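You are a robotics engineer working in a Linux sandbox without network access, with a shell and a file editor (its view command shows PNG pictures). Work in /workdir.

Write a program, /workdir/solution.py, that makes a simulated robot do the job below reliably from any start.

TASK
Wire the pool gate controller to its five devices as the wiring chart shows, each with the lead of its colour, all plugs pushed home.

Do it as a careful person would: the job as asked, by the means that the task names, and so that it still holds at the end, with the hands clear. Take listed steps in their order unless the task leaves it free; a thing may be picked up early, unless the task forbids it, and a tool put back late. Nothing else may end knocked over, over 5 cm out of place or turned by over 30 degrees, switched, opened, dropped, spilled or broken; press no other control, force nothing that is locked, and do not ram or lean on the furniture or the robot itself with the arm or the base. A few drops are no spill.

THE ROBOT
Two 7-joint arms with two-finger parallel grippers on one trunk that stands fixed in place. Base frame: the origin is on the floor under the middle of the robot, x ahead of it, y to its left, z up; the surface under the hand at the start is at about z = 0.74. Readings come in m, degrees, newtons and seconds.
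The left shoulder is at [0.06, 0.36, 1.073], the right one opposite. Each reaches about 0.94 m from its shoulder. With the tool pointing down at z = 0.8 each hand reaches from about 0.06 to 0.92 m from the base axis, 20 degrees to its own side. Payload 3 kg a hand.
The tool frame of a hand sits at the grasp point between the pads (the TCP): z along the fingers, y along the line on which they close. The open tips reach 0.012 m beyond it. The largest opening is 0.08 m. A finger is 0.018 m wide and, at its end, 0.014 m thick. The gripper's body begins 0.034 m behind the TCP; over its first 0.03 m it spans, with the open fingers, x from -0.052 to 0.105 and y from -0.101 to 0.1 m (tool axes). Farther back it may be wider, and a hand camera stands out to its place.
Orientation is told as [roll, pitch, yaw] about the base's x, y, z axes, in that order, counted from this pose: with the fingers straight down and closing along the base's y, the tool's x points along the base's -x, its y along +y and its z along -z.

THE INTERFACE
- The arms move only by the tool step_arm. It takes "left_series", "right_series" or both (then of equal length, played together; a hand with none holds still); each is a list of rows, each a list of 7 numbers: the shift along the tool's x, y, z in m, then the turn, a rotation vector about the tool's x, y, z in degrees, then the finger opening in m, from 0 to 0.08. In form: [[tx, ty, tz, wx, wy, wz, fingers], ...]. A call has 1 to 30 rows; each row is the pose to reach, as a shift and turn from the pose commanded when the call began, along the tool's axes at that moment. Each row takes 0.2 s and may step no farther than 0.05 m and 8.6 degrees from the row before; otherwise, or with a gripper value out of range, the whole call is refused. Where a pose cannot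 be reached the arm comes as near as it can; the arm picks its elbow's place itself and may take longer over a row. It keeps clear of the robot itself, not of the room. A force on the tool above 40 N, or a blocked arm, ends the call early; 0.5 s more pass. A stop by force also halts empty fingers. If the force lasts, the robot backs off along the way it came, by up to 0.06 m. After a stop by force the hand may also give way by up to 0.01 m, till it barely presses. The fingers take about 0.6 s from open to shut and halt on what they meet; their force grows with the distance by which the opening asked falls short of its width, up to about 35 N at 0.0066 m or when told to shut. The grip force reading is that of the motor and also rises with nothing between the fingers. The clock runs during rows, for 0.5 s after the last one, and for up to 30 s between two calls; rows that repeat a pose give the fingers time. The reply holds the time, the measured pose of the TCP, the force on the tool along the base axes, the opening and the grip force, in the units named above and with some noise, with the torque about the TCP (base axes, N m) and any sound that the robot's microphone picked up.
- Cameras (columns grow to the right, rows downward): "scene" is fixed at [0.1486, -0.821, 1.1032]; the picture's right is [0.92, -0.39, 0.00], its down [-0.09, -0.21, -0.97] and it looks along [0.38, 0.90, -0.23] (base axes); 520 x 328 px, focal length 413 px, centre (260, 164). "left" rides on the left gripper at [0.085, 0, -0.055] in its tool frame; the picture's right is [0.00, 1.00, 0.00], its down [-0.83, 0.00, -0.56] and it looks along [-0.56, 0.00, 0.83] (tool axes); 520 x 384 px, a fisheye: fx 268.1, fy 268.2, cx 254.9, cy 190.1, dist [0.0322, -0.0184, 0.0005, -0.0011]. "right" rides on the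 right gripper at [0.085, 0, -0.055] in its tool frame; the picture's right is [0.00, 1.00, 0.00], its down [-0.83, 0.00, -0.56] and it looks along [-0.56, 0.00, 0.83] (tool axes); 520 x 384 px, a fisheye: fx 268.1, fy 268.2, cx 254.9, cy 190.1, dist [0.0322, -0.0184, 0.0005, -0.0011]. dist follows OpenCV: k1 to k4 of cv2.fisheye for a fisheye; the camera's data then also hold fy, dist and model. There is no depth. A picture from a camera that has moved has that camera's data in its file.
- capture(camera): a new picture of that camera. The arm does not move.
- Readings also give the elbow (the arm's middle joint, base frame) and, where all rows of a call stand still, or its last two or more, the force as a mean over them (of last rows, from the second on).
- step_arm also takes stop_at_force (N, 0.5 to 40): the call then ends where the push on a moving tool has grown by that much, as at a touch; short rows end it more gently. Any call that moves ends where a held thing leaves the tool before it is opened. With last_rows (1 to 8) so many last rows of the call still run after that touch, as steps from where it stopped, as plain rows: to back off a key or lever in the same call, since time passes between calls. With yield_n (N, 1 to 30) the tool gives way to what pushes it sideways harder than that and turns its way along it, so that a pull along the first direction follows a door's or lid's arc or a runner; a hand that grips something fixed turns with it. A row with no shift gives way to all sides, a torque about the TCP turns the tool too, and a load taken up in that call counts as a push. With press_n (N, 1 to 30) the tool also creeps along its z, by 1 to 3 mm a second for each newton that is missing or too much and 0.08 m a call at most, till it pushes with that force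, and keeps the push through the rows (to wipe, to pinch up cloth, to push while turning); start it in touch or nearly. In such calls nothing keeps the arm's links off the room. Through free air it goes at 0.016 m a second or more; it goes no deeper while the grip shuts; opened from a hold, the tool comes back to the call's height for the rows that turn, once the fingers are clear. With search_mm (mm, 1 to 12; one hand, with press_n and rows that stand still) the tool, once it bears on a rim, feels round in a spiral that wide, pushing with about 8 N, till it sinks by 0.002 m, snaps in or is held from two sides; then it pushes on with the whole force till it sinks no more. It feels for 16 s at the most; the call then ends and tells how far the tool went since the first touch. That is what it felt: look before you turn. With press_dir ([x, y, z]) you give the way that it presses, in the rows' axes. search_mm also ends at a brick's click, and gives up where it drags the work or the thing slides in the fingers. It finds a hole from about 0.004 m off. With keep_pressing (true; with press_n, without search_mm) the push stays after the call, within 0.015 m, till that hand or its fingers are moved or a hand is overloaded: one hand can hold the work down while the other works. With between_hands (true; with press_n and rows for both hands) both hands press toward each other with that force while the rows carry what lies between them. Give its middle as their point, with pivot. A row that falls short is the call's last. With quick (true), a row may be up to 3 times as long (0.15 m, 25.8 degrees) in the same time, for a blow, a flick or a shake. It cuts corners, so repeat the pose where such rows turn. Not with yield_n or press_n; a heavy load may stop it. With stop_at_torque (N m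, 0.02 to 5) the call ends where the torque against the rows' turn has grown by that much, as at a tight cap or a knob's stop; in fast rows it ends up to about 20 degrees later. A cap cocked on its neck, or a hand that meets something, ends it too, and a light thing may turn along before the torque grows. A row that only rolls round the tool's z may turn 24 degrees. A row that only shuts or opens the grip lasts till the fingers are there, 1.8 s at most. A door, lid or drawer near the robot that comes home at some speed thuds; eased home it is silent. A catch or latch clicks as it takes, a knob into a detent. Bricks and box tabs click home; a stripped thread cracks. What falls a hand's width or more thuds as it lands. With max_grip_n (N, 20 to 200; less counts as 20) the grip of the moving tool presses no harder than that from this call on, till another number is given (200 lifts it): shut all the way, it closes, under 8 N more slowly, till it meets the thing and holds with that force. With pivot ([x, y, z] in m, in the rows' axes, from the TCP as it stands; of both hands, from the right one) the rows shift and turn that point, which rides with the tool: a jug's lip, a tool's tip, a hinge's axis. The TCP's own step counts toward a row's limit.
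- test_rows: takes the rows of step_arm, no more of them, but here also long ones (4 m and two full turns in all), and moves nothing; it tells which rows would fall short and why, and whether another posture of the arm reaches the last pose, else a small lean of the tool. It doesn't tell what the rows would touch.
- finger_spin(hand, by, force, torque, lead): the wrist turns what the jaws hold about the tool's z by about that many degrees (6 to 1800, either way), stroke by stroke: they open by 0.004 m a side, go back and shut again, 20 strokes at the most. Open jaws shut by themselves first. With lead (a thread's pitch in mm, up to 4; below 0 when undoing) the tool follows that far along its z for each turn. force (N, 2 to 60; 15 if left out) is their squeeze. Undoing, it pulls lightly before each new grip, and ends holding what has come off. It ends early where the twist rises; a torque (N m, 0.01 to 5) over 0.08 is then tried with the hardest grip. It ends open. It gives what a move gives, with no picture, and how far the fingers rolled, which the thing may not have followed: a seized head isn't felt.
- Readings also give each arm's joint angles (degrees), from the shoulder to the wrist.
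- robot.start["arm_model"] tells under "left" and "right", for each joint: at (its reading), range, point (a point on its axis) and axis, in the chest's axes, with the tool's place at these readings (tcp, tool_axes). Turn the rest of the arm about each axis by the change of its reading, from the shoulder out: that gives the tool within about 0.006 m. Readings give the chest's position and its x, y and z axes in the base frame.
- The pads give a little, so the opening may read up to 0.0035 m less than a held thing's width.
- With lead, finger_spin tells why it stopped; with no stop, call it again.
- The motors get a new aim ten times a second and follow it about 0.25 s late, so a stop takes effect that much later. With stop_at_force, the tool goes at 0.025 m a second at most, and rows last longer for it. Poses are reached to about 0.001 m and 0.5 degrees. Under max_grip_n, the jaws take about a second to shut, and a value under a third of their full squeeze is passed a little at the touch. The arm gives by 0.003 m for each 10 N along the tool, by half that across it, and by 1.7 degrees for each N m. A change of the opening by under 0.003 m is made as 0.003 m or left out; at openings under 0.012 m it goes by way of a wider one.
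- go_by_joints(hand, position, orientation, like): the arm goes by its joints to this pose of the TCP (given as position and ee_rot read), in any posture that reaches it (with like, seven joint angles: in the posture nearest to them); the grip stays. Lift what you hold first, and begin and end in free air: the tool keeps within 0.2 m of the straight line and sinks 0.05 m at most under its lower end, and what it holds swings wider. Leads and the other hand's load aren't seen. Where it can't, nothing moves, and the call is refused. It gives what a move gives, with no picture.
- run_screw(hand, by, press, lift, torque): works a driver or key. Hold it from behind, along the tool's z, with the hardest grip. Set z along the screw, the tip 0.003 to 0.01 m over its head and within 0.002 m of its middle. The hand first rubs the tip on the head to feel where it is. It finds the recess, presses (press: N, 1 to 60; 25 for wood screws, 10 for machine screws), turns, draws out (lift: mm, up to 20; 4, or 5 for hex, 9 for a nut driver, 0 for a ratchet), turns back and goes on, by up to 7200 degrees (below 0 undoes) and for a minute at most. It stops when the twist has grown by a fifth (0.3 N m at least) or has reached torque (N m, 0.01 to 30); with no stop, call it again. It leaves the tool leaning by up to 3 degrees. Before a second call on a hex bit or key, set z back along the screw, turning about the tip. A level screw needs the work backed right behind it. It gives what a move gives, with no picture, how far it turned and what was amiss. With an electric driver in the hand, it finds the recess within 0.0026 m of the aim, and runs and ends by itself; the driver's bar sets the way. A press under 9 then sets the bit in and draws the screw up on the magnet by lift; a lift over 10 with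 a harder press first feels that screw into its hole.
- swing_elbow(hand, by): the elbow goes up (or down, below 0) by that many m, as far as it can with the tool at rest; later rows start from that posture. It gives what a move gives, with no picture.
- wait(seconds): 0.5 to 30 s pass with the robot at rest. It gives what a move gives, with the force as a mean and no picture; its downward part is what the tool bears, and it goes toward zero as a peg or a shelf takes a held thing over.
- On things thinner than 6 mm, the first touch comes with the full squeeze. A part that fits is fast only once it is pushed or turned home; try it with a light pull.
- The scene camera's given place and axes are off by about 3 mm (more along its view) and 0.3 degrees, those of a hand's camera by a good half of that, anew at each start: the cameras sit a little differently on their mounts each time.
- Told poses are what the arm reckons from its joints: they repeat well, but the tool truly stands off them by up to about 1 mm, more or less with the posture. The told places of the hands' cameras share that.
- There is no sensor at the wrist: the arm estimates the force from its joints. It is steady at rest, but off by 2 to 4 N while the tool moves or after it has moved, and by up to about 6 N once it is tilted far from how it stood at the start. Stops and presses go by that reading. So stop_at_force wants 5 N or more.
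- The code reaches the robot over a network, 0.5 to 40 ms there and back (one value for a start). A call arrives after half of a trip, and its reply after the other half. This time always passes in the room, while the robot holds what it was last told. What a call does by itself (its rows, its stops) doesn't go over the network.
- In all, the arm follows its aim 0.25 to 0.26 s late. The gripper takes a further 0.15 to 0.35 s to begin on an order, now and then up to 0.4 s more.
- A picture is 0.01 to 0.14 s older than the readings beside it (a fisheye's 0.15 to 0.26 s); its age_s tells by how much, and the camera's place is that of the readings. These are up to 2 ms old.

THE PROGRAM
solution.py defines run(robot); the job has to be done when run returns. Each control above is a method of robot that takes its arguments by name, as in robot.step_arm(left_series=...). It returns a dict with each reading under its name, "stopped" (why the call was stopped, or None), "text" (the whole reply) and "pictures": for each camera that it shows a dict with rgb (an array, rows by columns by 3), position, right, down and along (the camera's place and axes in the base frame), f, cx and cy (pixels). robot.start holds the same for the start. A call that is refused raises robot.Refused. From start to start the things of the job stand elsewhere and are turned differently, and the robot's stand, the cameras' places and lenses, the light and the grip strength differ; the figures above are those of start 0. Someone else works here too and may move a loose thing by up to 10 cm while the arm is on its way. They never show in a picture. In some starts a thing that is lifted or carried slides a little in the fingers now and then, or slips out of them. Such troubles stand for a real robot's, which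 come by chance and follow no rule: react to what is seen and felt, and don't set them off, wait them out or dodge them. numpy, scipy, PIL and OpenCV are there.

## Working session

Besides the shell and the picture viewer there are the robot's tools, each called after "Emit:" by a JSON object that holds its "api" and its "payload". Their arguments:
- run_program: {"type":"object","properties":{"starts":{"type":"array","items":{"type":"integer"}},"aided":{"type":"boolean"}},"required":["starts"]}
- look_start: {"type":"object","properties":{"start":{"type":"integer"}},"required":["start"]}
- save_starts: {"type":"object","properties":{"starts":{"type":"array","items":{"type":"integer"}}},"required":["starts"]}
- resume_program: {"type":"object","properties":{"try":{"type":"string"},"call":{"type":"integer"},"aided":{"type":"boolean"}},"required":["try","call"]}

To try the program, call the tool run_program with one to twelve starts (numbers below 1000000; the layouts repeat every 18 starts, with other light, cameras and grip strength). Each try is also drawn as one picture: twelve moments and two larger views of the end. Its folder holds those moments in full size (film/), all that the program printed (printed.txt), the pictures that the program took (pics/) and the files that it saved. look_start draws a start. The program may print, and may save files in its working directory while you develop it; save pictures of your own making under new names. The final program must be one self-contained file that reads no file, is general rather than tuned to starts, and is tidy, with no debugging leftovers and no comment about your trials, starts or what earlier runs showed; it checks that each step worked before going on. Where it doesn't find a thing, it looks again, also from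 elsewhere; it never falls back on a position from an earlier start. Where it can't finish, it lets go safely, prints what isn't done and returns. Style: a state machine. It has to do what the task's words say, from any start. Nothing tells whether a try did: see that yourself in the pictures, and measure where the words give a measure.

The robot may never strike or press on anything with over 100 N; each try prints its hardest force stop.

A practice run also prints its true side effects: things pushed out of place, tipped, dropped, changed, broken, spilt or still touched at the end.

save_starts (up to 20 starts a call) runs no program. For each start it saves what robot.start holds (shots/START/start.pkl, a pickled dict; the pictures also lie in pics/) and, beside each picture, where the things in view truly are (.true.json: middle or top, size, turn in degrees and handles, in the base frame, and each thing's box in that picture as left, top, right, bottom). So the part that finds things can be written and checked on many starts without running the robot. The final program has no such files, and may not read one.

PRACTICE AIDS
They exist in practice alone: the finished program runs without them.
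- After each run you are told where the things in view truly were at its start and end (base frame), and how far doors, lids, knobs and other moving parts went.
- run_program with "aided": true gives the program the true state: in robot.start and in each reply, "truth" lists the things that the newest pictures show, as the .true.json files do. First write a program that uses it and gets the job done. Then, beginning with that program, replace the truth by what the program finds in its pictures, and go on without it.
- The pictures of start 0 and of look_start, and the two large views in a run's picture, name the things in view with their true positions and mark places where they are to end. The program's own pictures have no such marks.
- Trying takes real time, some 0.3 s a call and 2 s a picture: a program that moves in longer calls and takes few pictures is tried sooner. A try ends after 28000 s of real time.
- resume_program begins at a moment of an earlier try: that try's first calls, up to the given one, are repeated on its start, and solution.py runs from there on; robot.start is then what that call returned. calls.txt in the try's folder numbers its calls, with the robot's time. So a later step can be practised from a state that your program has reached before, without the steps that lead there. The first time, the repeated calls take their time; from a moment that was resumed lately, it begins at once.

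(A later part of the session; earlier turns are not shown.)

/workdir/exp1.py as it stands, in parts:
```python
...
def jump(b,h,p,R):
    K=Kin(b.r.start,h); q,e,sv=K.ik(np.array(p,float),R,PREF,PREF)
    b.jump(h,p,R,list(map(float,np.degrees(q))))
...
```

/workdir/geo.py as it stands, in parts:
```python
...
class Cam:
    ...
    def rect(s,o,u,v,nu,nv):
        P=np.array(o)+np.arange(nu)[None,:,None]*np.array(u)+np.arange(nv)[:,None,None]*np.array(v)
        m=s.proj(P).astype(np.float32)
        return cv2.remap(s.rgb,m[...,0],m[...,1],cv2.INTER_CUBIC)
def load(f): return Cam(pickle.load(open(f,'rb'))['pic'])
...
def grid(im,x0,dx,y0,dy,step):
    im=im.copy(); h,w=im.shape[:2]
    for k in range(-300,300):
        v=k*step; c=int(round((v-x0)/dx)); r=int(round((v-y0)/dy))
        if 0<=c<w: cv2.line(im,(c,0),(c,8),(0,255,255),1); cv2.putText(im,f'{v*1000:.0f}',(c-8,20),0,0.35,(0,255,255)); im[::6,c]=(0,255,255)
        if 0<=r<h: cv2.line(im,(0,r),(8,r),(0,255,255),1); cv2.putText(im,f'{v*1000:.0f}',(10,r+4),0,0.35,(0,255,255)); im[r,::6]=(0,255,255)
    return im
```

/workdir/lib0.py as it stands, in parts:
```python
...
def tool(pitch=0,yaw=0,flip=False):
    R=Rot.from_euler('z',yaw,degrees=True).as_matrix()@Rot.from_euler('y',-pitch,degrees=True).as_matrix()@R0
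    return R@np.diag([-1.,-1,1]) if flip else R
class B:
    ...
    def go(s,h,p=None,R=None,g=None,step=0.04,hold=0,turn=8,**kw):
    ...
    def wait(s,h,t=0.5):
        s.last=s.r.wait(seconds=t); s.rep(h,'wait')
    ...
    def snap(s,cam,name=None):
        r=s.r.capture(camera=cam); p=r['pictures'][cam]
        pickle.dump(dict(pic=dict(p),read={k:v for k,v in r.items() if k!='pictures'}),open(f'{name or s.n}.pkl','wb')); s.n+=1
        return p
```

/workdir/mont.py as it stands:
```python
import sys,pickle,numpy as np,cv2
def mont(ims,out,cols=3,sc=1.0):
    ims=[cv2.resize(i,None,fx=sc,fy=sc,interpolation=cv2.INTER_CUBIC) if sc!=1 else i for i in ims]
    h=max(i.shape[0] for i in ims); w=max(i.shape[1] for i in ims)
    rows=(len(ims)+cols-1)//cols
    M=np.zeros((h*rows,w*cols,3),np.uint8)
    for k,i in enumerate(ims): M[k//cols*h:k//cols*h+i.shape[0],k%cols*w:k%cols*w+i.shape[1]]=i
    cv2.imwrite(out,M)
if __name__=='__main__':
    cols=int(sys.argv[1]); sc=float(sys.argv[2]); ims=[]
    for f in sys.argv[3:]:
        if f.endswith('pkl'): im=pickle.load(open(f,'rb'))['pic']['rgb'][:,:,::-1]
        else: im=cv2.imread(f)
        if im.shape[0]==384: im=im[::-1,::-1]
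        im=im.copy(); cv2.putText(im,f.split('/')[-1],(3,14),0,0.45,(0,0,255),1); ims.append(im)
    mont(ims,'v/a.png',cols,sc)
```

Emit:
{"api": "run_program", "payload": {"starts": [0], "aided": true}}

```text
start 0: the program ran to its end; ended at 92 s after 60 calls; force stops 0; side effects: none; picture: runs/009_start0/film.png
truly, at the start (base frame, m): blue gate lead middle [0.571, 0.082, 0.743]; blue plug middle [0.593, 0.368, 0.747], turned -5.0 degrees; blue plug middle [0.548, -0.204, 0.748], turned 178.0 degrees; red gate lead middle [0.504, 0.004, 0.744]; red plug middle [0.542, 0.286, 0.747], turned -7.0 degrees; red plug middle [0.486, -0.281, 0.747], turned 170.0 degrees; green gate lead middle [0.377, 0.016, 0.743]; green plug middle [0.356, 0.304, 0.747], turned 4.0 degrees; green plug middle [0.399, -0.271, 0.747], turned -176.0 degrees; orange gate lead middle [0.53, 0.013, 0.743]; orange plug middle [0.455, 0.285, 0.747], turned 24.0 degrees; orange plug middle [0.567, -0.269, 0.747], turned -174.0 degrees; yellow gate lead middle [0.529, 0.202, 0.744]; yellow plug middle [0.464, 0.479, 0.747], turned 16.0 degrees; yellow plug middle [0.587, -0.074, 0.747], turned 178.0 degrees
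truly, at the end (base frame, m): blue gate lead middle [0.572, 0.082, 0.743]; blue plug middle [0.593, 0.368, 0.747], turned -5.0 degrees; blue plug middle [0.548, -0.204, 0.748], turned 178.0 degrees; red gate lead middle [0.514, 0.129, 0.755]; red plug middle [0.55, 0.332, 0.747], turned 28.0 degrees; red plug middle [0.59, 0.096, 0.79], turned -92.0 degrees; green gate lead middle [0.43, 0.026, 0.751]; green plug middle [0.356, 0.297, 0.747], turned 6.0 degrees; green plug middle [0.586, -0.16, 0.789], turned -90.0 degrees; orange gate lead middle [0.531, 0.013, 0.743]; orange plug middle [0.455, 0.285, 0.747], turned 24.0 degrees; orange plug middle [0.567, -0.268, 0.747], turned -173.0 degrees; yellow gate lead middle [0.515, 0.082, 0.752]; yellow plug middle [0.592, 0.051, 0.79], turned -93.0 degrees; yellow plug middle [0.57, -0.082, 0.749], turned 0.0 degrees
t sank and bears again, or is held from two sides; the commanded pose is now the measured one']
[-9.34, 1.02, 1.48]
[([0.586, -0.16, 0.788], -90.0, 96), ([0.356, 0.298, 0.747], 5.0, 90), ([0.586, -0.16, 0.788], -90.0, 96)]
62.4 right go [ 0.5747 -0.161   0.7944] err [0. 0. 0.] [0. 0. 0.] F [-1.0, 0.4, 1.1] w 0.0253 0.1 None [ -36   45   53  132 -132   42  -58] []
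63.5 right go [ 0.5155 -0.1614  0.8634] err [ 0.8 -0.4 -1. ] [ 0.1  0.  -0. ] F [-0.4, 3.3, -0.2] w 0.0253 0.0 None [ -46   27   66  144 -124   36  -55] []
65.8 right jump [ 0.4875 -0.2738  0.8764] err [ 0.3  0.3 -0.1] [0.2 0.  0. ] F [1.8, 3.1, -1.0] w 0.0253 0.1 None [-47  32  70 133 -59  77 -17] []
66.7 right go [ 0.4863 -0.2737  0.7969] err [-0.9  0.4  0.4] [0.  0.1 0. ] F [0.6, 1.7, 1.4] w 0.0303 0.1 None [-37  42  58 131 -68  75 -10] []
67.8 right go [ 0.4869 -0.2734  0.7563] err [-0.3  0.7 -0.2] [0.1 0.1 0. ] F [1.2, 2.1, 1.3] w 0.0303 0.0 None [-33  46  52 129 -72  73  -7] []
69.1 right go [ 0.4871 -0.2743  0.7566] err [-0.1 -0.2  0.1] [0.1 0.1 0. ] F [1.0, 2.3, 1.2] w 0.0142 34.3 None [-33  46  52 129 -72  73  -8] []
70.4 right go [ 0.4874 -0.2746  0.8163] err [ 0.2 -0.5 -0.2] [ 0.1  0.1 -0. ] F [1.3, 1.1, -3.0] w 0.0142 35.2 None [-38  38  60 132 -65  75 -12] []
75.1 right go [0.5326 0.0957 0.8025] err [-0.2  0.7  0.1] [ 0.1 -0.  -0.1] F [1.4, 1.8, -0.3] w 0.0142 35.1 None [   2   55   52  112 -117   63  -55] []
76.0 right go [0.569  0.0951 0.792 ] err [ 0.2  0.1 -0.4] [ 0.1 -0.  -0.2] F [-1.0, 3.4, -0.4] w 0.0142 34.8 None [   2   58   51  106 -119   61  -59] []
89.0 right go [0.582  0.0954 0.8009] err [13.2  0.4  8.5] [-0.2  3.3 -1.9] F [5.6, 7.3, -0.9] w 0.0143 35.2 stopped in row 6 (right hand): it sank and bears again, or is held from two sides; the commanded pose is now the measured one [   2   58   50  104 -113   58  -62] ['the right tool went since the first touch: [0.01, -0.0004, 0.0093]', 'heard: snap', 'stopped in row 6 (right hand): it sank and bears again, or is held from two sides; the commanded pose is now the measured one']
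[-8.75, 2.25, -0.44]
[([0.55, 0.332, 0.747], 28.0, 90), ([0.59, 0.096, 0.79], -92.0, 90), ([0.55, 0.332, 0.747], 28.0, 90), ([0.59, 0.096, 0.79], -92.0, 90)]
90.7 right go [0.582  0.0953 0.8009] err [ 0.  -0.1  0. ] [0. 0. 0.] F [-1.9, 4.5, 0.2] w 0.0253 0.1 None [   2   58   50  104 -113   58  -62] []
92.0 right go [0.5196 0.0959 0.8706] err [-2.4  0.5 -0.3] [ 0.1 -0.   0.1] F [0.3, 1.2, -1.5] w 0.0253 0.0 None [  -2   46   58  116 -105   61  -61] []
```

```bash
cd /workdir; D=$(ls -d runs/*start0 | tail -1); cat $D/printed.txt | cut -c1-420 | sed 's/; the commanded pose[^[]*//g; s/\[ *-\?[0-9]\+ \+-\?[0-9]\+ \+-\?[0-9]\+ [-0-9 ]*\]//' | tail -n +6; python3 mont.py 3 1.2 $D/a{1,2,3,4,5,6}.pkl
```

```text
9.7 left go [0.4662 0.4712 0.7564] err [-0.1  0.4 -0.1] [0. 0. 0.] F [1.3, -3.8, -0.2] w 0.0143 35.2 None  []
11.0 left go [0.4661 0.4711 0.8158] err [-0.2  0.3 -0.7] [0. 0. 0.] F [-1.3, -1.6, -2.0] w 0.0144 35.4 None  []
14.9 left go [0.45   0.1497 0.92  ] err [ 0.  -0.3  0. ] [-0.   0.1  0.1] F [-1.0, -2.1, -1.0] w 0.0144 35.0 None  []
19.1 right jump [ 0.4701 -0.0193  0.9198] err [ 0.1  0.7 -0.2] [ 0.2 -0.1  0.1] F [3.6, 1.5, 1.5] w 0.08 0.0 None  []
20.1 right wait [ 0.4702 -0.0194  0.9199] err [ 0.2  0.6 -0.1] [ 0.2 -0.1  0.1] F [3.7, 1.4, 1.5] w 0.08 0.1 None  []
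21.8 right go [ 0.4197 -0.2002  0.9503] err [-0.3 -0.2  0.3] [ 0.2 -0.1  0. ] F [2.2, 1.3, 2.1] w 0.08 0.0 None  []
24.1 left go [0.5308 0.0519 0.8097] err [-0.2 -0.1 -0.3] [-0.1  0.1 -0.2] F [0.3, -1.8, -1.8] w 0.0144 34.5 None  []
25.0 left go [0.5664 0.0518 0.7997] err [-0.6 -0.2 -0.3] [-0.1  0.2 -0.1] F [-1.3, -1.5, -2.1] w 0.0144 35.2 None  []
29.9 left go [0.5844 0.0498 0.8001] err [17.4 -2.2  0.1] [ 0.4  2.6 -0. ] F [-2.8, 0.9, -2.0] w 0.0143 35.0 stopped in row 6 (left hand): it sank and bears again, or is held from two sides ['the left tool went since the first touch: [0.0137, -0.0021, 0.0004]', 'heard: snap', 'stopped in row 6 (left hand): it sank and bears again, or is h
[-8.75, 0.63, -1.9]
[([0.593, 0.05, 0.79], -90.0, 90), ([0.579, -0.082, 0.747], 2.0, 90), ([0.593, 0.05, 0.79], -90.0, 90)]
31.1 left go [0.5844 0.0498 0.8001] err [0.8 0.  0. ] [0. 0. 0.] F [-1.8, 0.0, -2.1] w 0.0143 35.1 None  []
32.2 left go [0.5843 0.0499 0.8   ] err [ 1.5  0.1 -0.1] [-0.  -0.1 -0.1] F [1.3, -1.5, -2.4] w 0.0143 35.1 None  []
33.3 left go [0.5843 0.0499 0.8   ] err [ 2.3  0.1 -0.1] [-0.  -0.2 -0.1] F [3.9, -1.6, -2.4] w 0.0143 34.6 None  []
34.4 left go [0.5843 0.0499 0.7999] err [ 3.1  0.1 -0.2] [-0.  -0.2 -0.1] F [3.8, -1.3, -2.4] w 0.0143 35.1 None  []
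37.1 left go [0.5715 0.0497 0.7997] err [ 0.3 -0.1 -0.4] [-0.   0.  -0.1] F [0.4, -0.3, -2.1] w 0.0143 35.0 None  ['heard: pop']
[([0.58, 0.05, 0.789], -90.0, 90), ([0.58, 0.05, 0.789], -90.0, 90)]
39.4 left go [0.5839 0.0492 0.8004] err [12.7 -0.6  0.3] [0.  0.1 0. ] F [-10.0, 1.7, 1.5] w 0.0143 34.7 None  ['heard: snap']
[([0.592, 0.05, 0.79], -90.0, 89), ([0.592, 0.05, 0.79], -90.0, 89)]
41.2 left go [0.5839 0.0492 0.8004] err [0. 0. 0.] [0.  0.1 0. ] F [-1.3, -0.9, -1.8] w 0.0253 0.1 None  []
42.5 left go [0.5275 0.0505 0.8683] err [ 3.6  1.3 -2.1] [-0.2 -0.2 -0.1] F [-0.4, -1.7, -1.1] w 0.0253 0.1 None  []
45.2 left go [0.4496 0.3491 0.9517] err [-0.4 -0.9  1.7] [ 0.2 -0.1 -0.1] F [-0.2, -1.5, -0.1] w 0.0253 0.1 None  []
47.4 right jump [ 0.3991 -0.2622  0.8766] err [ 0.7 -0.2  0.1] [-0.1 -0.  -0.3] F [-0.4, 1.9, -0.6] w 0.08 0.0 None  []
48.8 right go [ 0.3978 -0.2621  0.7969] err [-0.6 -0.1  0.4] [ 0.  -0.2  0. ] F [-2.2, 1.3, -0.3] w 0.0304 0.1 None  []
49.9 right go [ 0.3979 -0.2627  0.756 ] err [-0.5 -0.7 -0.5] [ 0.  -0.2  0. ] F [0.2, 1.4, 1.8] w 0.0304 0.1 None  []
51.2 right go [ 0.3983 -0.2621  0.756 ] err [-0.1 -0.1 -0.5] [ 0.  -0.2  0. ] F [-0.4, 0.6, 1.5] w 0.0143 35.0 None  []
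52.5 right go [ 0.3979 -0.2618  0.8163] err [-0.5  0.2 -0.2] [ 0.  -0.1 -0. ] F [-0.2, 1.7, -2.0] w 0.0143 34.7 None  []
56.7 right go [ 0.529  -0.1622  0.8042] err [-0.2  0.8 -0.5] [-0.1  0.  -0.2] F [-1.5, 2.2, -1.7] w 0.0143 34.9 None  []
57.6 right go [ 0.5653 -0.1631  0.7942] err [ 0.1 -0.1 -0.5] [-0.1  0.1 -0.3] F [-1.4, 1.8, 0.5] w 0.0143 35.0 None  []
61.0 right go [ 0.5747 -0.161   0.7944] err [ 9.5  2.  -0.3] [0.4 0.8 0.4] F [-0.5, 0.4, 0.7] w 0.0143 34.7 stopped in row 6 (right hand): it sank and bears again, or is held from two sides ['the right tool went since the first touch: [0.0069, 0.0021, 0.0]', 'stopped in row 6 (right hand): it sank and bears again, or is held from two sid
[-9.34, 1.02, 1.48]
[([0.586, -0.16, 0.788], -90.0, 96), ([0.356, 0.298, 0.747], 5.0, 90), ([0.586, -0.16, 0.788], -90.0, 96)]
62.4 right go [ 0.5747 -0.161   0.7944] err [0. 0. 0.] [0. 0. 0.] F [-1.0, 0.4, 1.1] w 0.0253 0.1 None  []
63.5 right go [ 0.5155 -0.1614  0.8634] err [ 0.8 -0.4 -1. ] [ 0.1  0.  -0. ] F [-0.4, 3.3, -0.2] w 0.0253 0.0 None  []
65.8 right jump [ 0.4875 -0.2738  0.8764] err [ 0.3  0.3 -0.1] [0.2 0.  0. ] F [1.8, 3.1, -1.0] w 0.0253 0.1 None  []
66.7 right go [ 0.4863 -0.2737  0.7969] err [-0.9  0.4  0.4] [0.  0.1 0. ] F [0.6, 1.7, 1.4] w 0.0303 0.1 None  []
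67.8 right go [ 0.4869 -0.2734  0.7563] err [-0.3  0.7 -0.2] [0.1 0.1 0. ] F [1.2, 2.1, 1.3] w 0.0303 0.0 None  []
69.1 right go [ 0.4871 -0.2743  0.7566] err [-0.1 -0.2  0.1] [0.1 0.1 0. ] F [1.0, 2.3, 1.2] w 0.0142 34.3 None  []
70.4 right go [ 0.4874 -0.2746  0.8163] err [ 0.2 -0.5 -0.2] [ 0.1  0.1 -0. ] F [1.3, 1.1, -3.0] w 0.0142 35.2 None  []
75.1 right go [0.5326 0.0957 0.8025] err [-0.2  0.7  0.1] [ 0.1 -0.  -0.1] F [1.4, 1.8, -0.3] w 0.0142 35.1 None  []
76.0 right go [0.569  0.0951 0.792 ] err [ 0.2  0.1 -0.4] [ 0.1 -0.  -0.2] F [-1.0, 3.4, -0.4] w 0.0142 34.8 None  []
89.0 right go [0.582  0.0954 0.8009] err [13.2  0.4  8.5] [-0.2  3.3 -1.9] F [5.6, 7.3, -0.9] w 0.0143 35.2 stopped in row 6 (right hand): it sank and bears again, or is held from two sides ['the right tool went since the first touch: [0.01, -0.0004, 0.0093]', 'heard: snap', 'stopped in row 6 (right hand): it sank and bears again, or is 
[-8.75, 2.25, -0.44]
[([0.55, 0.332, 0.747], 28.0, 90), ([0.59, 0.096, 0.79], -92.0, 90), ([0.55, 0.332, 0.747], 28.0, 90), ([0.59, 0.096, 0.79], -92.0, 90)]
90.7 right go [0.582  0.0953 0.8009] err [ 0.  -0.1  0. ] [0. 0. 0.] F [-1.9, 4.5, 0.2] w 0.0253 0.1 None  []
92.0 right go [0.5196 0.0959 0.8706] err [-2.4  0.5 -0.3] [ 0.1 -0.   0.1] F [0.3, 1.2, -1.5] w 0.0253 0.0 None  []
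```

View /workdir/v/a.png

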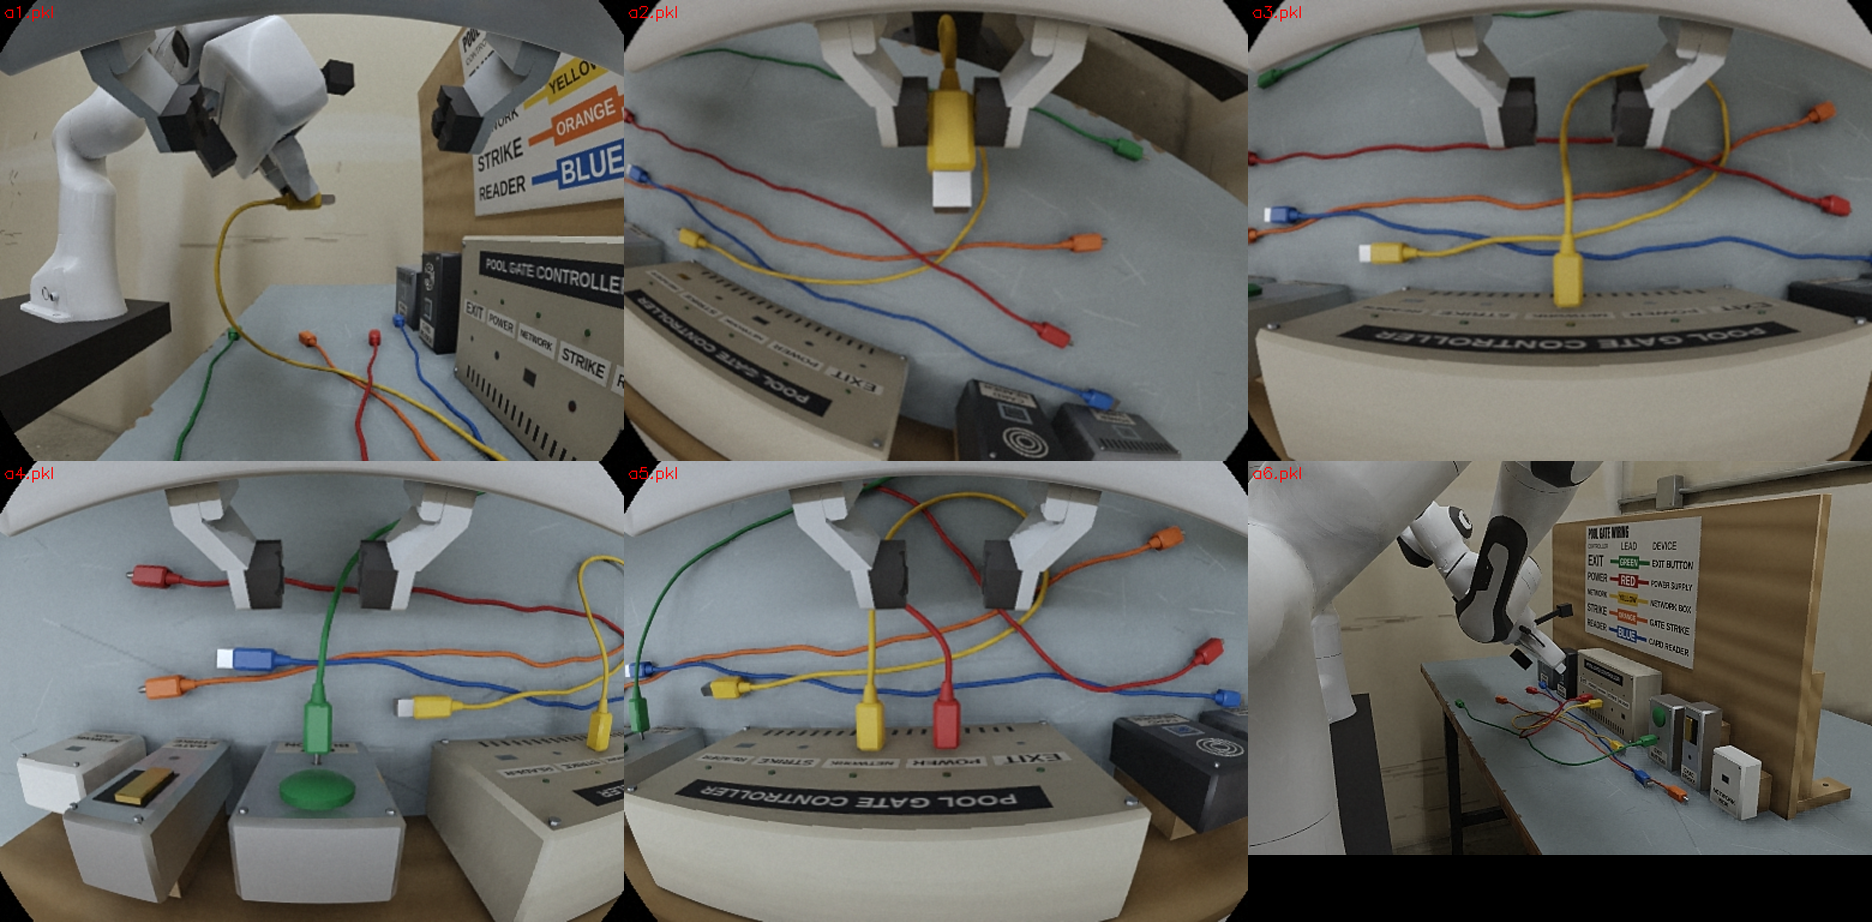

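```bash
cd /workdir; cat lib0.py kin.py exp1.py > solution.py; cat >> solution.py <<'EOF'
def run(robot):
    b=B(robot)
    b.go('right',[0.40,-0.2,1.05],tool(0,0))
    b.go('left',[0.42,0.12,1.0],tool(0,-90),g=0.0)
    b.jump('right',[0.42,-0.04,1.1],tool(56,90)); b.wait('right'); b.snap('right','a1')
    b.go('left',[0.42,0.12,1.0],tool(0,-180),g=0.08); b.wait('right'); b.snap('right','a2')
    b.go('left',[0.42,0.12,1.0],tool(0,-90),g=0.08); b.wait('right'); b.snap('right','a3')
    b.go('right',[0.42,-0.2,1.05]); 
    b.go('left',[0.42,0.12,1.1],tool(50,-90),g=0.08); b.go('right',[0.42,-0.04,1.08],tool(70,90)); b.wait('right'); b.snap('right','a4')
EOF
cat > t2.py <<'EOF'
import numpy as np, itertools
from scipy.spatial.transform import Rotation as Rot
from lib0 import tool
def box(x,y,z): return np.array(list(itertools.product(x,y,z)))/1000
def parts(w):
    cam=Rot.from_euler('y',-34,degrees=True).apply(box((-13,13),(-13,13),(-26,0)))+[0.085,0,-0.055]
    rest=np.vstack([box((-18,18),(-101,101),(-100,-45)),box((-12,12),(-90,90),(-36,-36)),box((-52,-28),(-20,20),(-85,-46)),cam,box((-44,44),(-44,44),(-200,-110))])
    f=np.vstack([box((-9,9),(w/2,w/2+14),(12,12)),box((-10.5,10.5),(w/2+8,w/2+26),(-36,-25))])
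    return f,f*[1,-1,1],rest
for flip in (0,1):
  for w in (0,40,80):
    f,g,rest=parts(w); best=[]
    for a in range(0,55,2):
      for psi in range(-60,61,4):
        for roll in range(-30,31,3):
            R=Rot.from_euler('x',roll,degrees=True).as_matrix()@Rot.from_euler('y',-a,degrees=True).as_matrix()@tool(0,psi,flip)
            F,G,Q=f@R.T,g@R.T,rest@R.T
            c=F[np.argmin(F[:,2])]
            if Q[:,2].min()-c[2]<0.017 or G[:,2].min()<c[2]+(0.008 if w else 0): continue
            A=np.vstack([F,G,Q]); front=max((A[A[:,2]-c[2]<0.145,0]).max(),A[:,0].max()-0.06)
            best.append((round((front-c[0])*1000,1),a,psi,roll,round((Q[:,2].min()-c[2])*1000),round((G[:,2].min()-c[2])*1000)))
    print(flip,w,sorted(best)[:4])
EOF
python3 t2.py
```

```text
0 0 [(np.float64(31.4), 26, 4, -15, 17, 4), (np.float64(32.1), 24, -12, -9, 17, 1), (np.float64(32.1), 24, -12, -6, 18, 0), (np.float64(32.1), 24, 0, -18, 17, 4)]
0 40 [(np.float64(26.6), 28, 0, -21, 18, 19), (np.float64(26.6), 28, 0, -18, 18, 17), (np.float64(26.6), 28, 0, -15, 17, 14), (np.float64(27.0), 22, -20, -21, 17, 12)]
0 80 [(np.float64(18.1), 34, 0, -24, 18, 38), (np.float64(18.2), 24, -20, -30, 18, 33), (np.float64(18.2), 24, -20, -27, 18, 28), (np.float64(18.2), 24, -20, -24, 18, 24)]
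1 0 [(np.float64(35.9), 32, 40, 24, 18, 0), (np.float64(39.1), 30, 40, 24, 19, 0), (np.float64(39.1), 30, 40, 27, 17, 1), (np.float64(39.4), 36, 28, 18, 17, 0)]
1 40 [(np.float64(32.9), 30, 36, 30, 18, 8), (np.float64(34.3), 32, 32, 30, 17, 10), (np.float64(35.1), 34, 28, 27, 17, 9), (np.float64(36.2), 28, 36, 30, 20, 9)]
1 80 [(np.float64(16.8), 30, 40, 30, 19, 10), (np.float64(19.6), 28, 40, 30, 21, 11), (np.float64(19.8), 32, 36, 27, 19, 8), (np.float64(19.8), 32, 36, 30, 19, 13)]
```

Emit:
{"api": "run_program", "payload": {"starts": [11]}}

```text
start 11: the program ran to its end; ended at 22 s after 16 calls; force stops 0; side effects: none; picture: runs/010_start11/film.png
truly, at the start (base frame, m): blue gate lead middle [0.755, 0.175, 0.743]; blue plug middle [0.751, 0.463, 0.747], turned 1.0 degrees; blue plug middle [0.758, -0.112, 0.747], turned -179.0 degrees; red gate lead middle [0.725, 0.0, 0.743]; red plug middle [0.723, 0.286, 0.747], turned 1.0 degrees; red plug middle [0.728, -0.285, 0.747], turned -179.0 degrees; green gate lead middle [0.662, -0.013, 0.743]; green plug middle [0.677, 0.274, 0.747], turned -2.0 degrees; green plug middle [0.649, -0.301, 0.747], turned 177.0 degrees; orange gate lead middle [0.687, 0.224, 0.743]; orange plug middle [0.663, 0.508, 0.747], turned 5.0 degrees; orange plug middle [0.71, -0.061, 0.747], turned -175.0 degrees; yellow gate lead middle [0.621, 0.114, 0.743]; yellow plug middle [0.634, 0.401, 0.747], turned -3.0 degrees; yellow plug middle [0.607, -0.173, 0.747], turned 177.0 degrees
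truly, at the end (base frame, m): blue gate lead middle [0.755, 0.175, 0.743]; blue plug middle [0.751, 0.463, 0.747], turned 1.0 degrees; blue plug middle [0.758, -0.112, 0.747], turned -179.0 degrees; red gate lead middle [0.725, 0.0, 0.743]; red plug middle [0.723, 0.286, 0.747], turned 1.0 degrees; red plug middle [0.728, -0.285, 0.747], turned -179.0 degrees; green gate lead middle [0.662, -0.013, 0.743]; green plug middle [0.677, 0.274, 0.747], turned -2.0 degrees; green plug middle [0.649, -0.301, 0.747], turned 177.0 degrees; orange gate lead middle [0.687, 0.224, 0.743]; orange plug middle [0.663, 0.508, 0.747], turned 5.0 degrees; orange plug middle [0.71, -0.061, 0.747], turned -175.0 degrees; yellow gate lead middle [0.621, 0.114, 0.743]; yellow plug middle [0.634, 0.401, 0.747], turned -3.0 degrees; yellow plug middle [0.607, -0.173, 0.747], turned 177.0 degrees
1.5 right go [ 0.3997 -0.2001  1.05  ] err [-0.3 -0.1  0. ] [ 0.2 -0.2  0.1] F [2.4, 1.3, 2.0] w 0.0799 0.0 None [ 20 -30   5 151   3  58  23] []
4.5 left go [0.4196 0.1202 1.    ] err [-0.4  0.2  0. ] [ 0.2  0.2 -0.3] F [1.6, -0.1, 1.6] w 0.0 25.3 None [ 27 -14   7 146   2  49 -58] []
7.5 right jump [ 0.42   -0.0397  1.1   ] err [0.  0.3 0. ] [-0.2 -0.   0. ] F [1.7, 0.3, 1.1] w 0.0799 0.1 None [105 -62 -74 152 -30  20 -39] []
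8.6 right wait [ 0.4199 -0.0398  1.1   ] err [-0.1  0.2  0. ] [-0.2  0.1 -0. ] F [1.2, -0.2, 1.2] w 0.0799 0.1 None [105 -62 -74 152 -30  20 -39] []
11.5 left go [0.42   0.12   0.9996] err [ 0.   0.  -0.4] [ 0.1  0.1 -0.1] F [0.3, -0.7, 0.2] w 0.0795 0.1 None [  37  -14   -3  146   -1   49 -146] []
12.5 right wait [ 0.4199 -0.0397  1.1   ] err [-0.1  0.3  0. ] [-0.2  0.1 -0. ] F [1.4, -0.1, 1.1] w 0.0799 0.0 None [105 -62 -74 152 -30  20 -39] []
15.4 left go [0.4201 0.1204 0.9993] err [ 0.1  0.4 -0.7] [0.1 0.2 0.3] F [1.4, -0.7, 1.6] w 0.0795 0.0 None [ 26 -14   7 146   2  49 -58] []
16.5 right wait [ 0.4199 -0.0397  1.1   ] err [-0.1  0.3  0. ] [-0.2  0.1 -0. ] F [1.4, -0.3, 1.3] w 0.0799 0.0 None [105 -62 -74 152 -30  20 -39] []
18.0 right go [ 0.419  -0.2003  1.0499] err [-1.  -0.3 -0.1] [ 0.  -0.1 -0.1] F [0.3, -0.5, -0.9] w 0.0799 0.1 None [ 77 -78 -79 160 -32  41 -56] []
19.9 left go [0.4197 0.1195 1.1   ] err [-0.3 -0.5  0. ] [-0.2 -0.2 -0.2] F [3.4, 3.5, -2.4] w 0.0795 0.0 None [  40  -30  -18  152   53   48 -102] []
21.4 right go [ 0.4195 -0.0396  1.08  ] err [-0.5  0.4  0. ] [-0.2 -0.1 -0.1] F [-0.3, -1.3, -0.3] w 0.0799 0.0 None [108 -72 -85 156 -32   8 -48] []
22.4 right wait [ 0.4199 -0.0399  1.0801] err [-0.1  0.1  0.1] [-0.2 -0.1 -0.1] F [1.3, 0.2, -0.4] w 0.0799 0.1 None [108 -72 -85 156 -32   8 -48] []
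```

```bash
cd /workdir; D=$(ls -d runs/*start11 | tail -1); python3 -c "
from geo import *
ims=[]
for n,y in (('a1',0.12-0.028),('a3',0.12),('a2',0.12)):
    im=load('$D/'+n+'.pkl').rect([0.42-0.12,y,1.16],[0.0004,0,0],[0,0,-0.0004],600,480)[:,:,::-1]
    ims.append(grid(cv2.convertScaleAbs(im,alpha=1.2),-0.12,0.0004,0.16,-0.0004,0.02))
ims.append(cv2.resize(load('$D/a4.pkl').rgb[::-1,::-1,::-1],(600,480)))
cv2.imwrite('v/a.png',np.vstack([np.hstack(ims[:2]),np.hstack(ims[2:])]))
"
```

```text
(no output)
```

View /workdir/v/a.png

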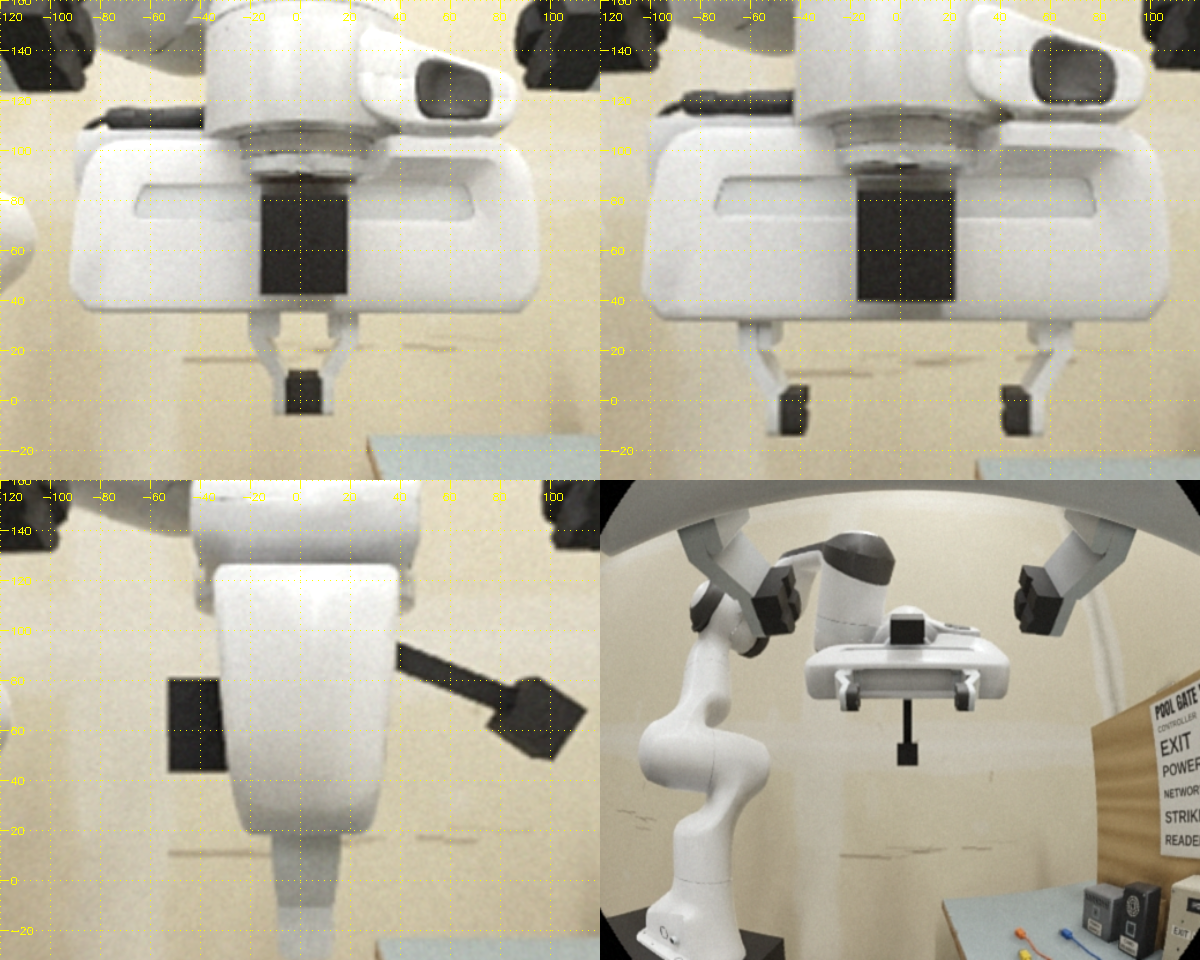

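```bash
mkdir -p /workdir/src; cd /workdir/src; cat > a_base.py <<'EOF'
"""Wire the pool gate controller to its five devices.

Lengths are in metres, angles in degrees.  The panel frame has its origin on
the table under the controller's middle socket, x into the panel, y to the
left and z up.
"""
import itertools

import cv2
import numpy as np
from scipy import ndimage
from scipy.optimize import least_squares
from scipy.spatial.transform import Rotation

HANDS = ("left", "right")
SIDE = {"left": 1.0, "right": -1.0}
UP = np.array([0.0, 0.0, 1.0])
TOOL_DOWN = np.diag([-1.0, 1.0, -1.0])
TABLE_Z = 0.74


# ---------------------------------------------------------------- geometry

def turn(axis, angle):
    return Rotation.from_euler(axis, angle, degrees=True).as_matrix()


def turn_by(vector):
    return Rotation.from_rotvec(vector, degrees=True).as_matrix()


def turn_between(start, end):
    """Rotation vector, in the outer frame, that takes one orientation to another."""
    return Rotation.from_matrix(end @ start.T).as_rotvec(degrees=True)


def heading(yaw):
    return np.array([np.cos(np.radians(yaw)), np.sin(np.radians(yaw)), 0.0])


def wrap(angle):
    return (angle + 180.0) % 360.0 - 180.0


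def camera_behind(lean, yaw):
    """Fingers lean towards `yaw`; the camera trails and looks ahead."""
    return turn("z", yaw) @ turn("y", -lean) @ TOOL_DOWN


def camera_ahead(lean, yaw):
    """Fingers lean towards `yaw`; the camera leads and looks down."""
    return camera_behind(lean, yaw) @ turn("z", 180)


def ray_box(origin, rays, low, high):
    """Distance at which each ray enters an axis-aligned box, inf if it misses."""
    inverse = 1.0 / np.where(np.abs(rays) < 1e-9, 1e-9, rays)
    a, b = (np.asarray(low) - origin) * inverse, (np.asarray(high) - origin) * inverse
    enter, leave = np.minimum(a, b).max(-1), np.maximum(a, b).min(-1)
    return np.where((enter <= leave) & (leave > 0), enter, np.inf)


def box_distance(points, low, high):
    """Signed distance of points from an axis-aligned box."""
    excess = np.maximum(np.asarray(low) - points, points - np.asarray(high))
    return np.linalg.norm(np.maximum(excess, 0), axis=-1) + np.minimum(excess.max(-1), 0)


# ----------------------------------------------------------------- cameras

LENS_AT = np.array([0.085, 0.0, -0.055])
LENS_TILT = 34.2
LENS_AXES = np.array([[0.0, 1.0, 0.0],
                      [-np.cos(np.radians(LENS_TILT)), 0.0, -np.sin(np.radians(LENS_TILT))],
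                      [-np.sin(np.radians(LENS_TILT)), 0.0, np.cos(np.radians(LENS_TILT))]])


class View:
    """One picture of a hand's fisheye camera.

    `mount` is the camera's error on its mount: a shift and a rotation vector
    in the camera's own axes.
    """

    _pixel_rays = {}
    _free_pixels = {}

    def __init__(self, picture, hand, opening, mount=None):
        self.rgb = np.asarray(picture["rgb"])
        self.hand, self.opening = hand, opening
        self.told_place = np.array(picture["position"], float)
        u, _, vt = np.linalg.svd(np.array([picture[k] for k in ("right", "down", "along")], float))
        self.told_axes = u @ vt
        self.focal = np.array([picture["f"], picture.get("fy", picture["f"])])
        self.centre = np.array([picture["cx"], picture["cy"]])
        self.dist = np.array(picture["dist"], float)
        self.set_mount(np.zeros(6) if mount is None else mount)

    def set_mount(self, mount):
        self.place = self.told_place + mount[:3] @ self.told_axes
        self.axes = turn_by(mount[3:]).T @ self.told_axes

    def _stretch(self, angle):
        k, a = self.dist, angle * angle
        return 1 + a * (k[0] + a * (k[1] + a * (k[2] + a * k[3])))

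    def project(self, points):
        q = (np.asarray(points, float) - self.place) @ self.axes.T
        radius = np.maximum(np.hypot(q[..., 0], q[..., 1]), 1e-9)
        angle = np.minimum(np.arctan2(radius, q[..., 2]), 1.5)
        return q[..., :2] * (angle * self._stretch(angle) / radius)[..., None] * self.focal + self.centre

    def _lens_rays(self, pixels):
        m = (np.asarray(pixels, float) - self.centre) / self.focal
        seen = np.maximum(np.linalg.norm(m, axis=-1), 1e-9)
        angle = seen
        for _ in range(5):
            angle = seen / self._stretch(angle)
        return np.concatenate([m * (np.sin(angle) / seen)[..., None], np.cos(angle)[..., None]], -1)

    def _all_lens_rays(self):
        if self.hand not in View._pixel_rays:
            rows, columns = self.rgb.shape[:2]
            grid = np.dstack(np.meshgrid(np.arange(columns), np.arange(rows)))
            View._pixel_rays[self.hand] = self._lens_rays(grid).astype(np.float32)
        return View._pixel_rays[self.hand]

    def rays(self, pixels=None):
        return (self._all_lens_rays() if pixels is None else self._lens_rays(pixels)) @ self.axes

    def on_level(self, pixels, z):
        rays = self.rays(pixels)
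        return self.place + rays * ((z - self.place[2]) / np.minimum(rays[..., 2], -1e-3))[..., None]

    def free(self):
        """Pixels that show the room, not the hand or the rim of the lens."""
        key = self.hand, round(self.opening * 500)
        if key not in View._free_pixels:
            lens = self._all_lens_rays()
            rays, half = lens @ LENS_AXES, self.opening / 2
            hidden = lens[..., 2] < np.cos(np.radians(59))
            for low, high in (([-0.02, -0.11, -0.12], [0.02, 0.11, -0.032]),
                              ([-0.011, half - 0.003, -0.012], [0.011, half + 0.017, 0.014]),
                              ([-0.013, half + 0.001, -0.04], [0.013, half + 0.029, -0.008])):
                for mirror in ([1, 1, 1], [1, -1, 1]):
                    hidden |= np.isfinite(ray_box(LENS_AT, rays * mirror, low, high))
            View._free_pixels[key] = ~hidden
        return View._free_pixels[key]

    def sample(self, image, points):
        """Values of an image of this view at the places of 3D points (a 2D grid of them)."""
        at = self.project(points).astype(np.float32)
        return cv2.remap(np.asarray(image, np.float32), at[..., 0], at[..., 1], cv2.INTER_LINEAR)

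    def grey(self):
        return self.rgb.astype(np.float32).mean(2)


# -------------------------------------------------------------------- arms

ELBOW_OUT = np.array([-55.0, 52.0, 62.0, 130.0, -100.0, 40.0, -50.0])


class Chain:
    """Kinematics of one arm."""

    def __init__(self, start, hand):
        model, chest = start["arm_model"][hand], np.array(start["chest position"])
        self.zero, self.limits = np.array(model["at"]), np.array(model["range"])
        self.points, self.tcp = np.array(model["point"]) + chest, np.array(model["tcp"]) + chest
        self.tool = np.array(model["tool_axes"]).T
        axes = np.array(model["axis"])
        self.axes = axes / np.linalg.norm(axes, axis=1, keepdims=True)

    def forward(self, joints):
        """Tool place and orientation, and each joint's point and axis."""
        turns = turn_by(self.axes * (joints - self.zero)[:, None])
        rotation, shift, points, axes = np.eye(3), np.zeros(3), [], []
        for point, axis, own in zip(self.points, self.axes, turns):
            points.append(rotation @ point + shift)
            axes.append(rotation @ axis)
            shift = shift + rotation @ (point - own @ point)
            rotation = rotation @ own
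        return rotation @ self.tcp + shift, rotation @ self.tool, np.array(points), np.array(axes)

    def solve(self, place, orientation, joints, like=None, steps=60):
        """Joint angles for a pose, and the miss that is left."""
        for step in range(steps):
            at, facing, points, axes = self.forward(joints)
            miss = np.r_[place - at, 0.3 * np.radians(turn_between(facing, orientation))]
            settling = like is None or step > steps - 12
            if settling and np.linalg.norm(miss) < 2e-4:
                break
            jacobian = np.vstack([np.cross(axes, at - points).T, 0.3 * axes.T])
            inverse = jacobian.T @ np.linalg.inv(jacobian @ jacobian.T + 1e-4 * np.eye(6))
            change = np.degrees(inverse @ miss)
            if not settling:
                change += 0.2 * (np.eye(7) - inverse @ jacobian) @ (like - joints)
            change *= min(1.0, 15.0 / max(np.abs(change).max(), 1e-9))
            joints = np.clip(joints + change, self.limits[:, 0] + 3, self.limits[:, 1] - 3)
        return joints, np.linalg.norm(miss)
EOF
cat > b_panel.py <<'EOF'


# ------------------------------------------------------------------- panel

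SOCKET_HEIGHT = 0.050
BOARD = (np.array([0.060, -0.41, 0.0]), np.array([0.085, 0.41, 0.47]))

# Housings from left to right: middle, width, height, grey value of the face.
HOUSINGS = {"power supply": (0.335, 0.105, 0.090, 75),
            "card reader": (0.215, 0.070, 0.120, 35),
            "controller": (0.000, 0.250, 0.140, 135),
            "exit button": (-0.214, 0.070, 0.116, 130),
            "gate strike": (-0.299, 0.045, 0.130, 135),
            "network box": (-0.380, 0.070, 0.084, 190)}
PORTS = {"EXIT": 0.090, "POWER": 0.045, "NETWORK": 0.0, "STRIKE": -0.045, "READER": -0.090}

# The wiring chart: lead colour, controller port, device, kind of plug.
CHART = {"green": ("EXIT", "exit button", "jack"),
         "red": ("POWER", "power supply", "barrel"),
         "yellow": ("NETWORK", "network box", "flat"),
         "orange": ("STRIKE", "gate strike", "barrel"),
         "blue": ("READER", "card reader", "flat")}

# Width, height and length of each kind of plug's metal tip.
TIPS = {"jack": (0.0035, 0.0035, 0.014), "barrel": (0.0055, 0.0055, 0.010), "flat": (0.0117, 0.008, 0.013)}


def draw_panel(y, z):
    """Grey sketch of the panel's front at the given places, and where it is defined."""
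    y, z = np.meshgrid(y, z)
    sketch = np.where(z < 0.02, 95.0, 65.0)

    def paint(middle, width, bottom, top, grey):
        sketch[(np.abs(y - middle) <= width / 2) & (z >= bottom) & (z <= top)] = grey

    for name, (middle, width, height, grey) in HOUSINGS.items():
        paint(middle, width, 0.0, height, grey)
        if name != "controller":
            paint(middle, min(0.054, width - 0.006), 0.006, 0.031, max(140, grey))
    paint(0.0, 0.170, 0.108, 0.128, 55)
    paint(0.0, 0.222, 0.069, 0.083, 150)
    paint(0.0, 0.185, 0.011, 0.023, 100)
    paint(HOUSINGS["exit button"][0], 0.030, 0.073, 0.103, 70)
    paint(HOUSINGS["gate strike"][0], 0.028, 0.074, 0.114, 65)
    sketch[z < 0] = 130
    return sketch.astype(np.float32)


class Panel:
    """Where the board with the controller and its devices stands."""

    def __init__(self, x, y, z, yaw):
        self.origin, self.yaw = np.array([x, y, z], float), yaw
        self.axes = turn("z", yaw)

    def to_base(self, points):
        return np.asarray(points, float) @ self.axes.T + self.origin

    def to_panel(self, points):
        return (np.asarray(points, float) - self.origin) @ self.axes

    def face_grid(self, y, z):
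        y, z = np.meshgrid(y, z)
        return self.to_base(np.dstack([np.zeros_like(y), y, z]))


def find_panel(views):
    """Sweep a sketch of the panel over the room; return the best place and its correlation."""
    def sweep(xs, ys, yaws, pitch):
        z = np.arange(0.128, -0.012, -pitch)
        own = np.arange(-0.42, 0.39, pitch)
        wide = ys[0] + own[0] + pitch * np.arange(len(own) + round((ys[1] - ys[0]) / pitch))
        sketch = cv2.GaussianBlur(draw_panel(own, z), (0, 0), 1.0)
        ones, best = np.ones_like(sketch), (-1.0, None)
        images = [np.dstack([cv2.GaussianBlur(v.grey(), (0, 0), 250 * pitch), v.free()]) for v in views]
        for x, yaw in itertools.product(xs, yaws):
            trial = Panel(x, 0.0, TABLE_Z, yaw)
            grid, total = trial.face_grid(wide, z), 0.0
            for view, image in zip(views, images):
                grey, seen = np.moveaxis(view.sample(image, grid), -1, 0)
                seen = (seen > 0.99).astype(np.float32)
                n, g, gg, s, ss, gs = (cv2.matchTemplate(a, b, cv2.TM_CCORR)[0].astype(float) for a, b in (
                    (seen, ones), (seen * grey, ones), (seen * grey ** 2, ones),
                    (seen, sketch), (seen, sketch ** 2), (seen * grey, sketch)))
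                n = np.maximum(n, 1)
                spread = np.sqrt(np.maximum(gg - g * g / n, 4 * n) * np.maximum(ss - s * s / n, 4 * n))
                total = total + (gs - g * s / n) / spread * np.minimum(1, n / (0.5 * sketch.size))
            k = int(np.argmax(total))
            if total[k] / len(views) > best[0]:
                best = total[k] / len(views), (x, ys[0] + k * pitch, yaw)
        return best

    _, (x, y, yaw) = sweep(np.arange(0.48, 0.95, 0.015), (-0.3, 0.35), np.arange(-12, 13, 3), 0.008)
    score, (x, y, yaw) = sweep(x + np.arange(-4, 5) * 0.004, (y - 0.024, y + 0.024),
                               yaw + np.arange(-4, 5) * 0.6, 0.003)
    return Panel(*Panel(x, 0.0, TABLE_Z, yaw).to_base([0.0, y, 0.0]), yaw), score
EOF
cd ..; cat > t3.py <<'EOF'
import pickle,time,sys
exec(open('src/a_base.py').read()+open('src/b_panel.py').read())
import json
for i in list(range(18))+[26]:
    s=pickle.load(open(f'shots/{i}/start.pkl','rb'))
    V=[View(s['pictures'][h],h,0.08) for h in HANDS]
    t=time.time(); P,sc=find_panel(V)
    th={}
    for c in ['scene','left','right']:
        for t_ in json.load(open(f'shots/{i}/pics/000_{c}.true.json'))['things']:
            if 'plug' in t_['name']: th[(t_['name'],-t_['centre'][1])]=P.to_panel(t_['centre'])
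    print(i,P.origin.round(3),round(P.yaw,1),round(sc,2),round(time.time()-t,1),' '.join(f"{k[0][0]}{-v[0]*1000:.0f}/{v[1]*100:.0f}" for k,v in sorted(th.items())))
EOF
python3 t3.py
```

```text
0 [ 0.475 -0.087  0.74 ] -3.0 0.57 2.6 b-94/46 b-79/-11 g140/38 g67/-19 o40/37 o-101/-18 r-47/38 r-21/-19 y41/56 y-111/2
1 [0.754 0.001 0.74 ] 0.6 0.75 2.2 b148/33 b148/-24 g205/19 g109/-36 o81/32 o108/-25 r25/27 r23/-30 y79/41 y183/-15
2 [ 0.709 -0.001  0.74 ] 0.6 0.59 2.3 b27/33 b30/-24 g240/21 g197/-36 o120/26 o140/-32 r77/21 r64/-36 y177/38 y232/-19
3 [0.755 0.05  0.74 ] 1.8 0.6 2.4 b31/27 b48/-30 g233/16 g192/-42 o49/34 o29/-23 r55/18 r132/-39 y112/45 y16/-11
4 [0.705 0.004 0.74 ] 0.6 0.69 2.4 b98/43 b45/-14 g132/17 g81/-40 o69/30 o146/-26 r46/21 r171/-35 y205/38 y186/-20
5 [0.601 0.052 0.74 ] -0.6 0.69 2.4 b148/34 b138/-24 g192/21 g200/-36 o88/35 o39/-22 r31/20 r86/-36 y224/35 y176/-22
6 [0.642 0.147 0.74 ] -4.8 0.56 2.3 b99/40 b62/-17 g235/34 g209/-23 o186/17 o-10/-17 r65/29 r37/-27 y82/27 y144/-29
7 [0.709 0.149 0.74 ] 1.2 0.65 2.4 b62/35 b155/-22 g234/21 g193/-36 o119/27 o149/-30 r68/24 r65/-33 y121/41 y197/-16
8 [0.498 0.315 0.74 ] -4.8 0.02 2.3 b-60/-2 b-108/-59 g7/-7 g-32/-65 o-99/1 o-200/-55 r-176/-19 r-182/-76 y-128/9 y-152/-47
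9 [0.757 0.049 0.74 ] 0.6 0.65 2.3 b169/26 b122/-31 g224/22 g234/-36 o18/45 o91/-12 r110/16 r78/-41 y138/35 y186/-22
10 [0.654 0.052 0.74 ] -0.6 0.68 2.4 b155/38 b171/-19 g223/24 g223/-34 o108/40 o87/-16 r75/27 r143/-30 y217/36 y195/-22
11 [0.806 0.097 0.74 ] 0.0 0.64 2.4 b55/37 b48/-21 g129/18 g157/-40 o143/41 o96/-16 r83/19 r78/-38 y172/30 y199/-27
12 [ 0.656 -0.046  0.74 ] 0.0 0.66 2.5 b149/35 b149/-23 g210/26 g181/-31 o24/20 o86/-37 r63/32 r24/-25 y173/42 y209/-15
13 [ 0.705 -0.001  0.74 ] 0.6 0.66 2.4 b67/35 b43/-22 g231/20 g246/-38 o48/19 o171/-37 r77/26 r16/-30 y230/34 y176/-23
14 [0.604 0.001 0.74 ] 0.6 0.65 2.4 b70/43 b21/-14 g232/21 g212/-37 o33/31 o111/-25 r35/21 r105/-35 y214/31 y200/-27
15 [0.758 0.148 0.74 ] 1.2 0.72 2.4 b115/25 b190/-32 g205/27 g237/-30 o140/36 o137/-21 r40/22 r114/-35 y99/43 y104/-15
16 [0.757 0.049 0.74 ] 0.6 0.65 2.4 b136/40 b53/-17 g235/28 g237/-30 o20/39 o21/-18 r78/18 r67/-39 y179/27 y157/-30
17 [0.654 0.055 0.74 ] -0.6 0.65 2.4 b163/27 b146/-29 g231/22 g242/-36 o58/37 o123/-20 r15/36 r25/-21 y137/43 y167/-14
26 [ 0.706 -0.052  0.74 ] 0.6 0.64 2.4 b146/34 b152/-23 g217/30 g232/-28 o104/37 o56/-20 r46/16 r94/-41 y68/44 y96/-11
```

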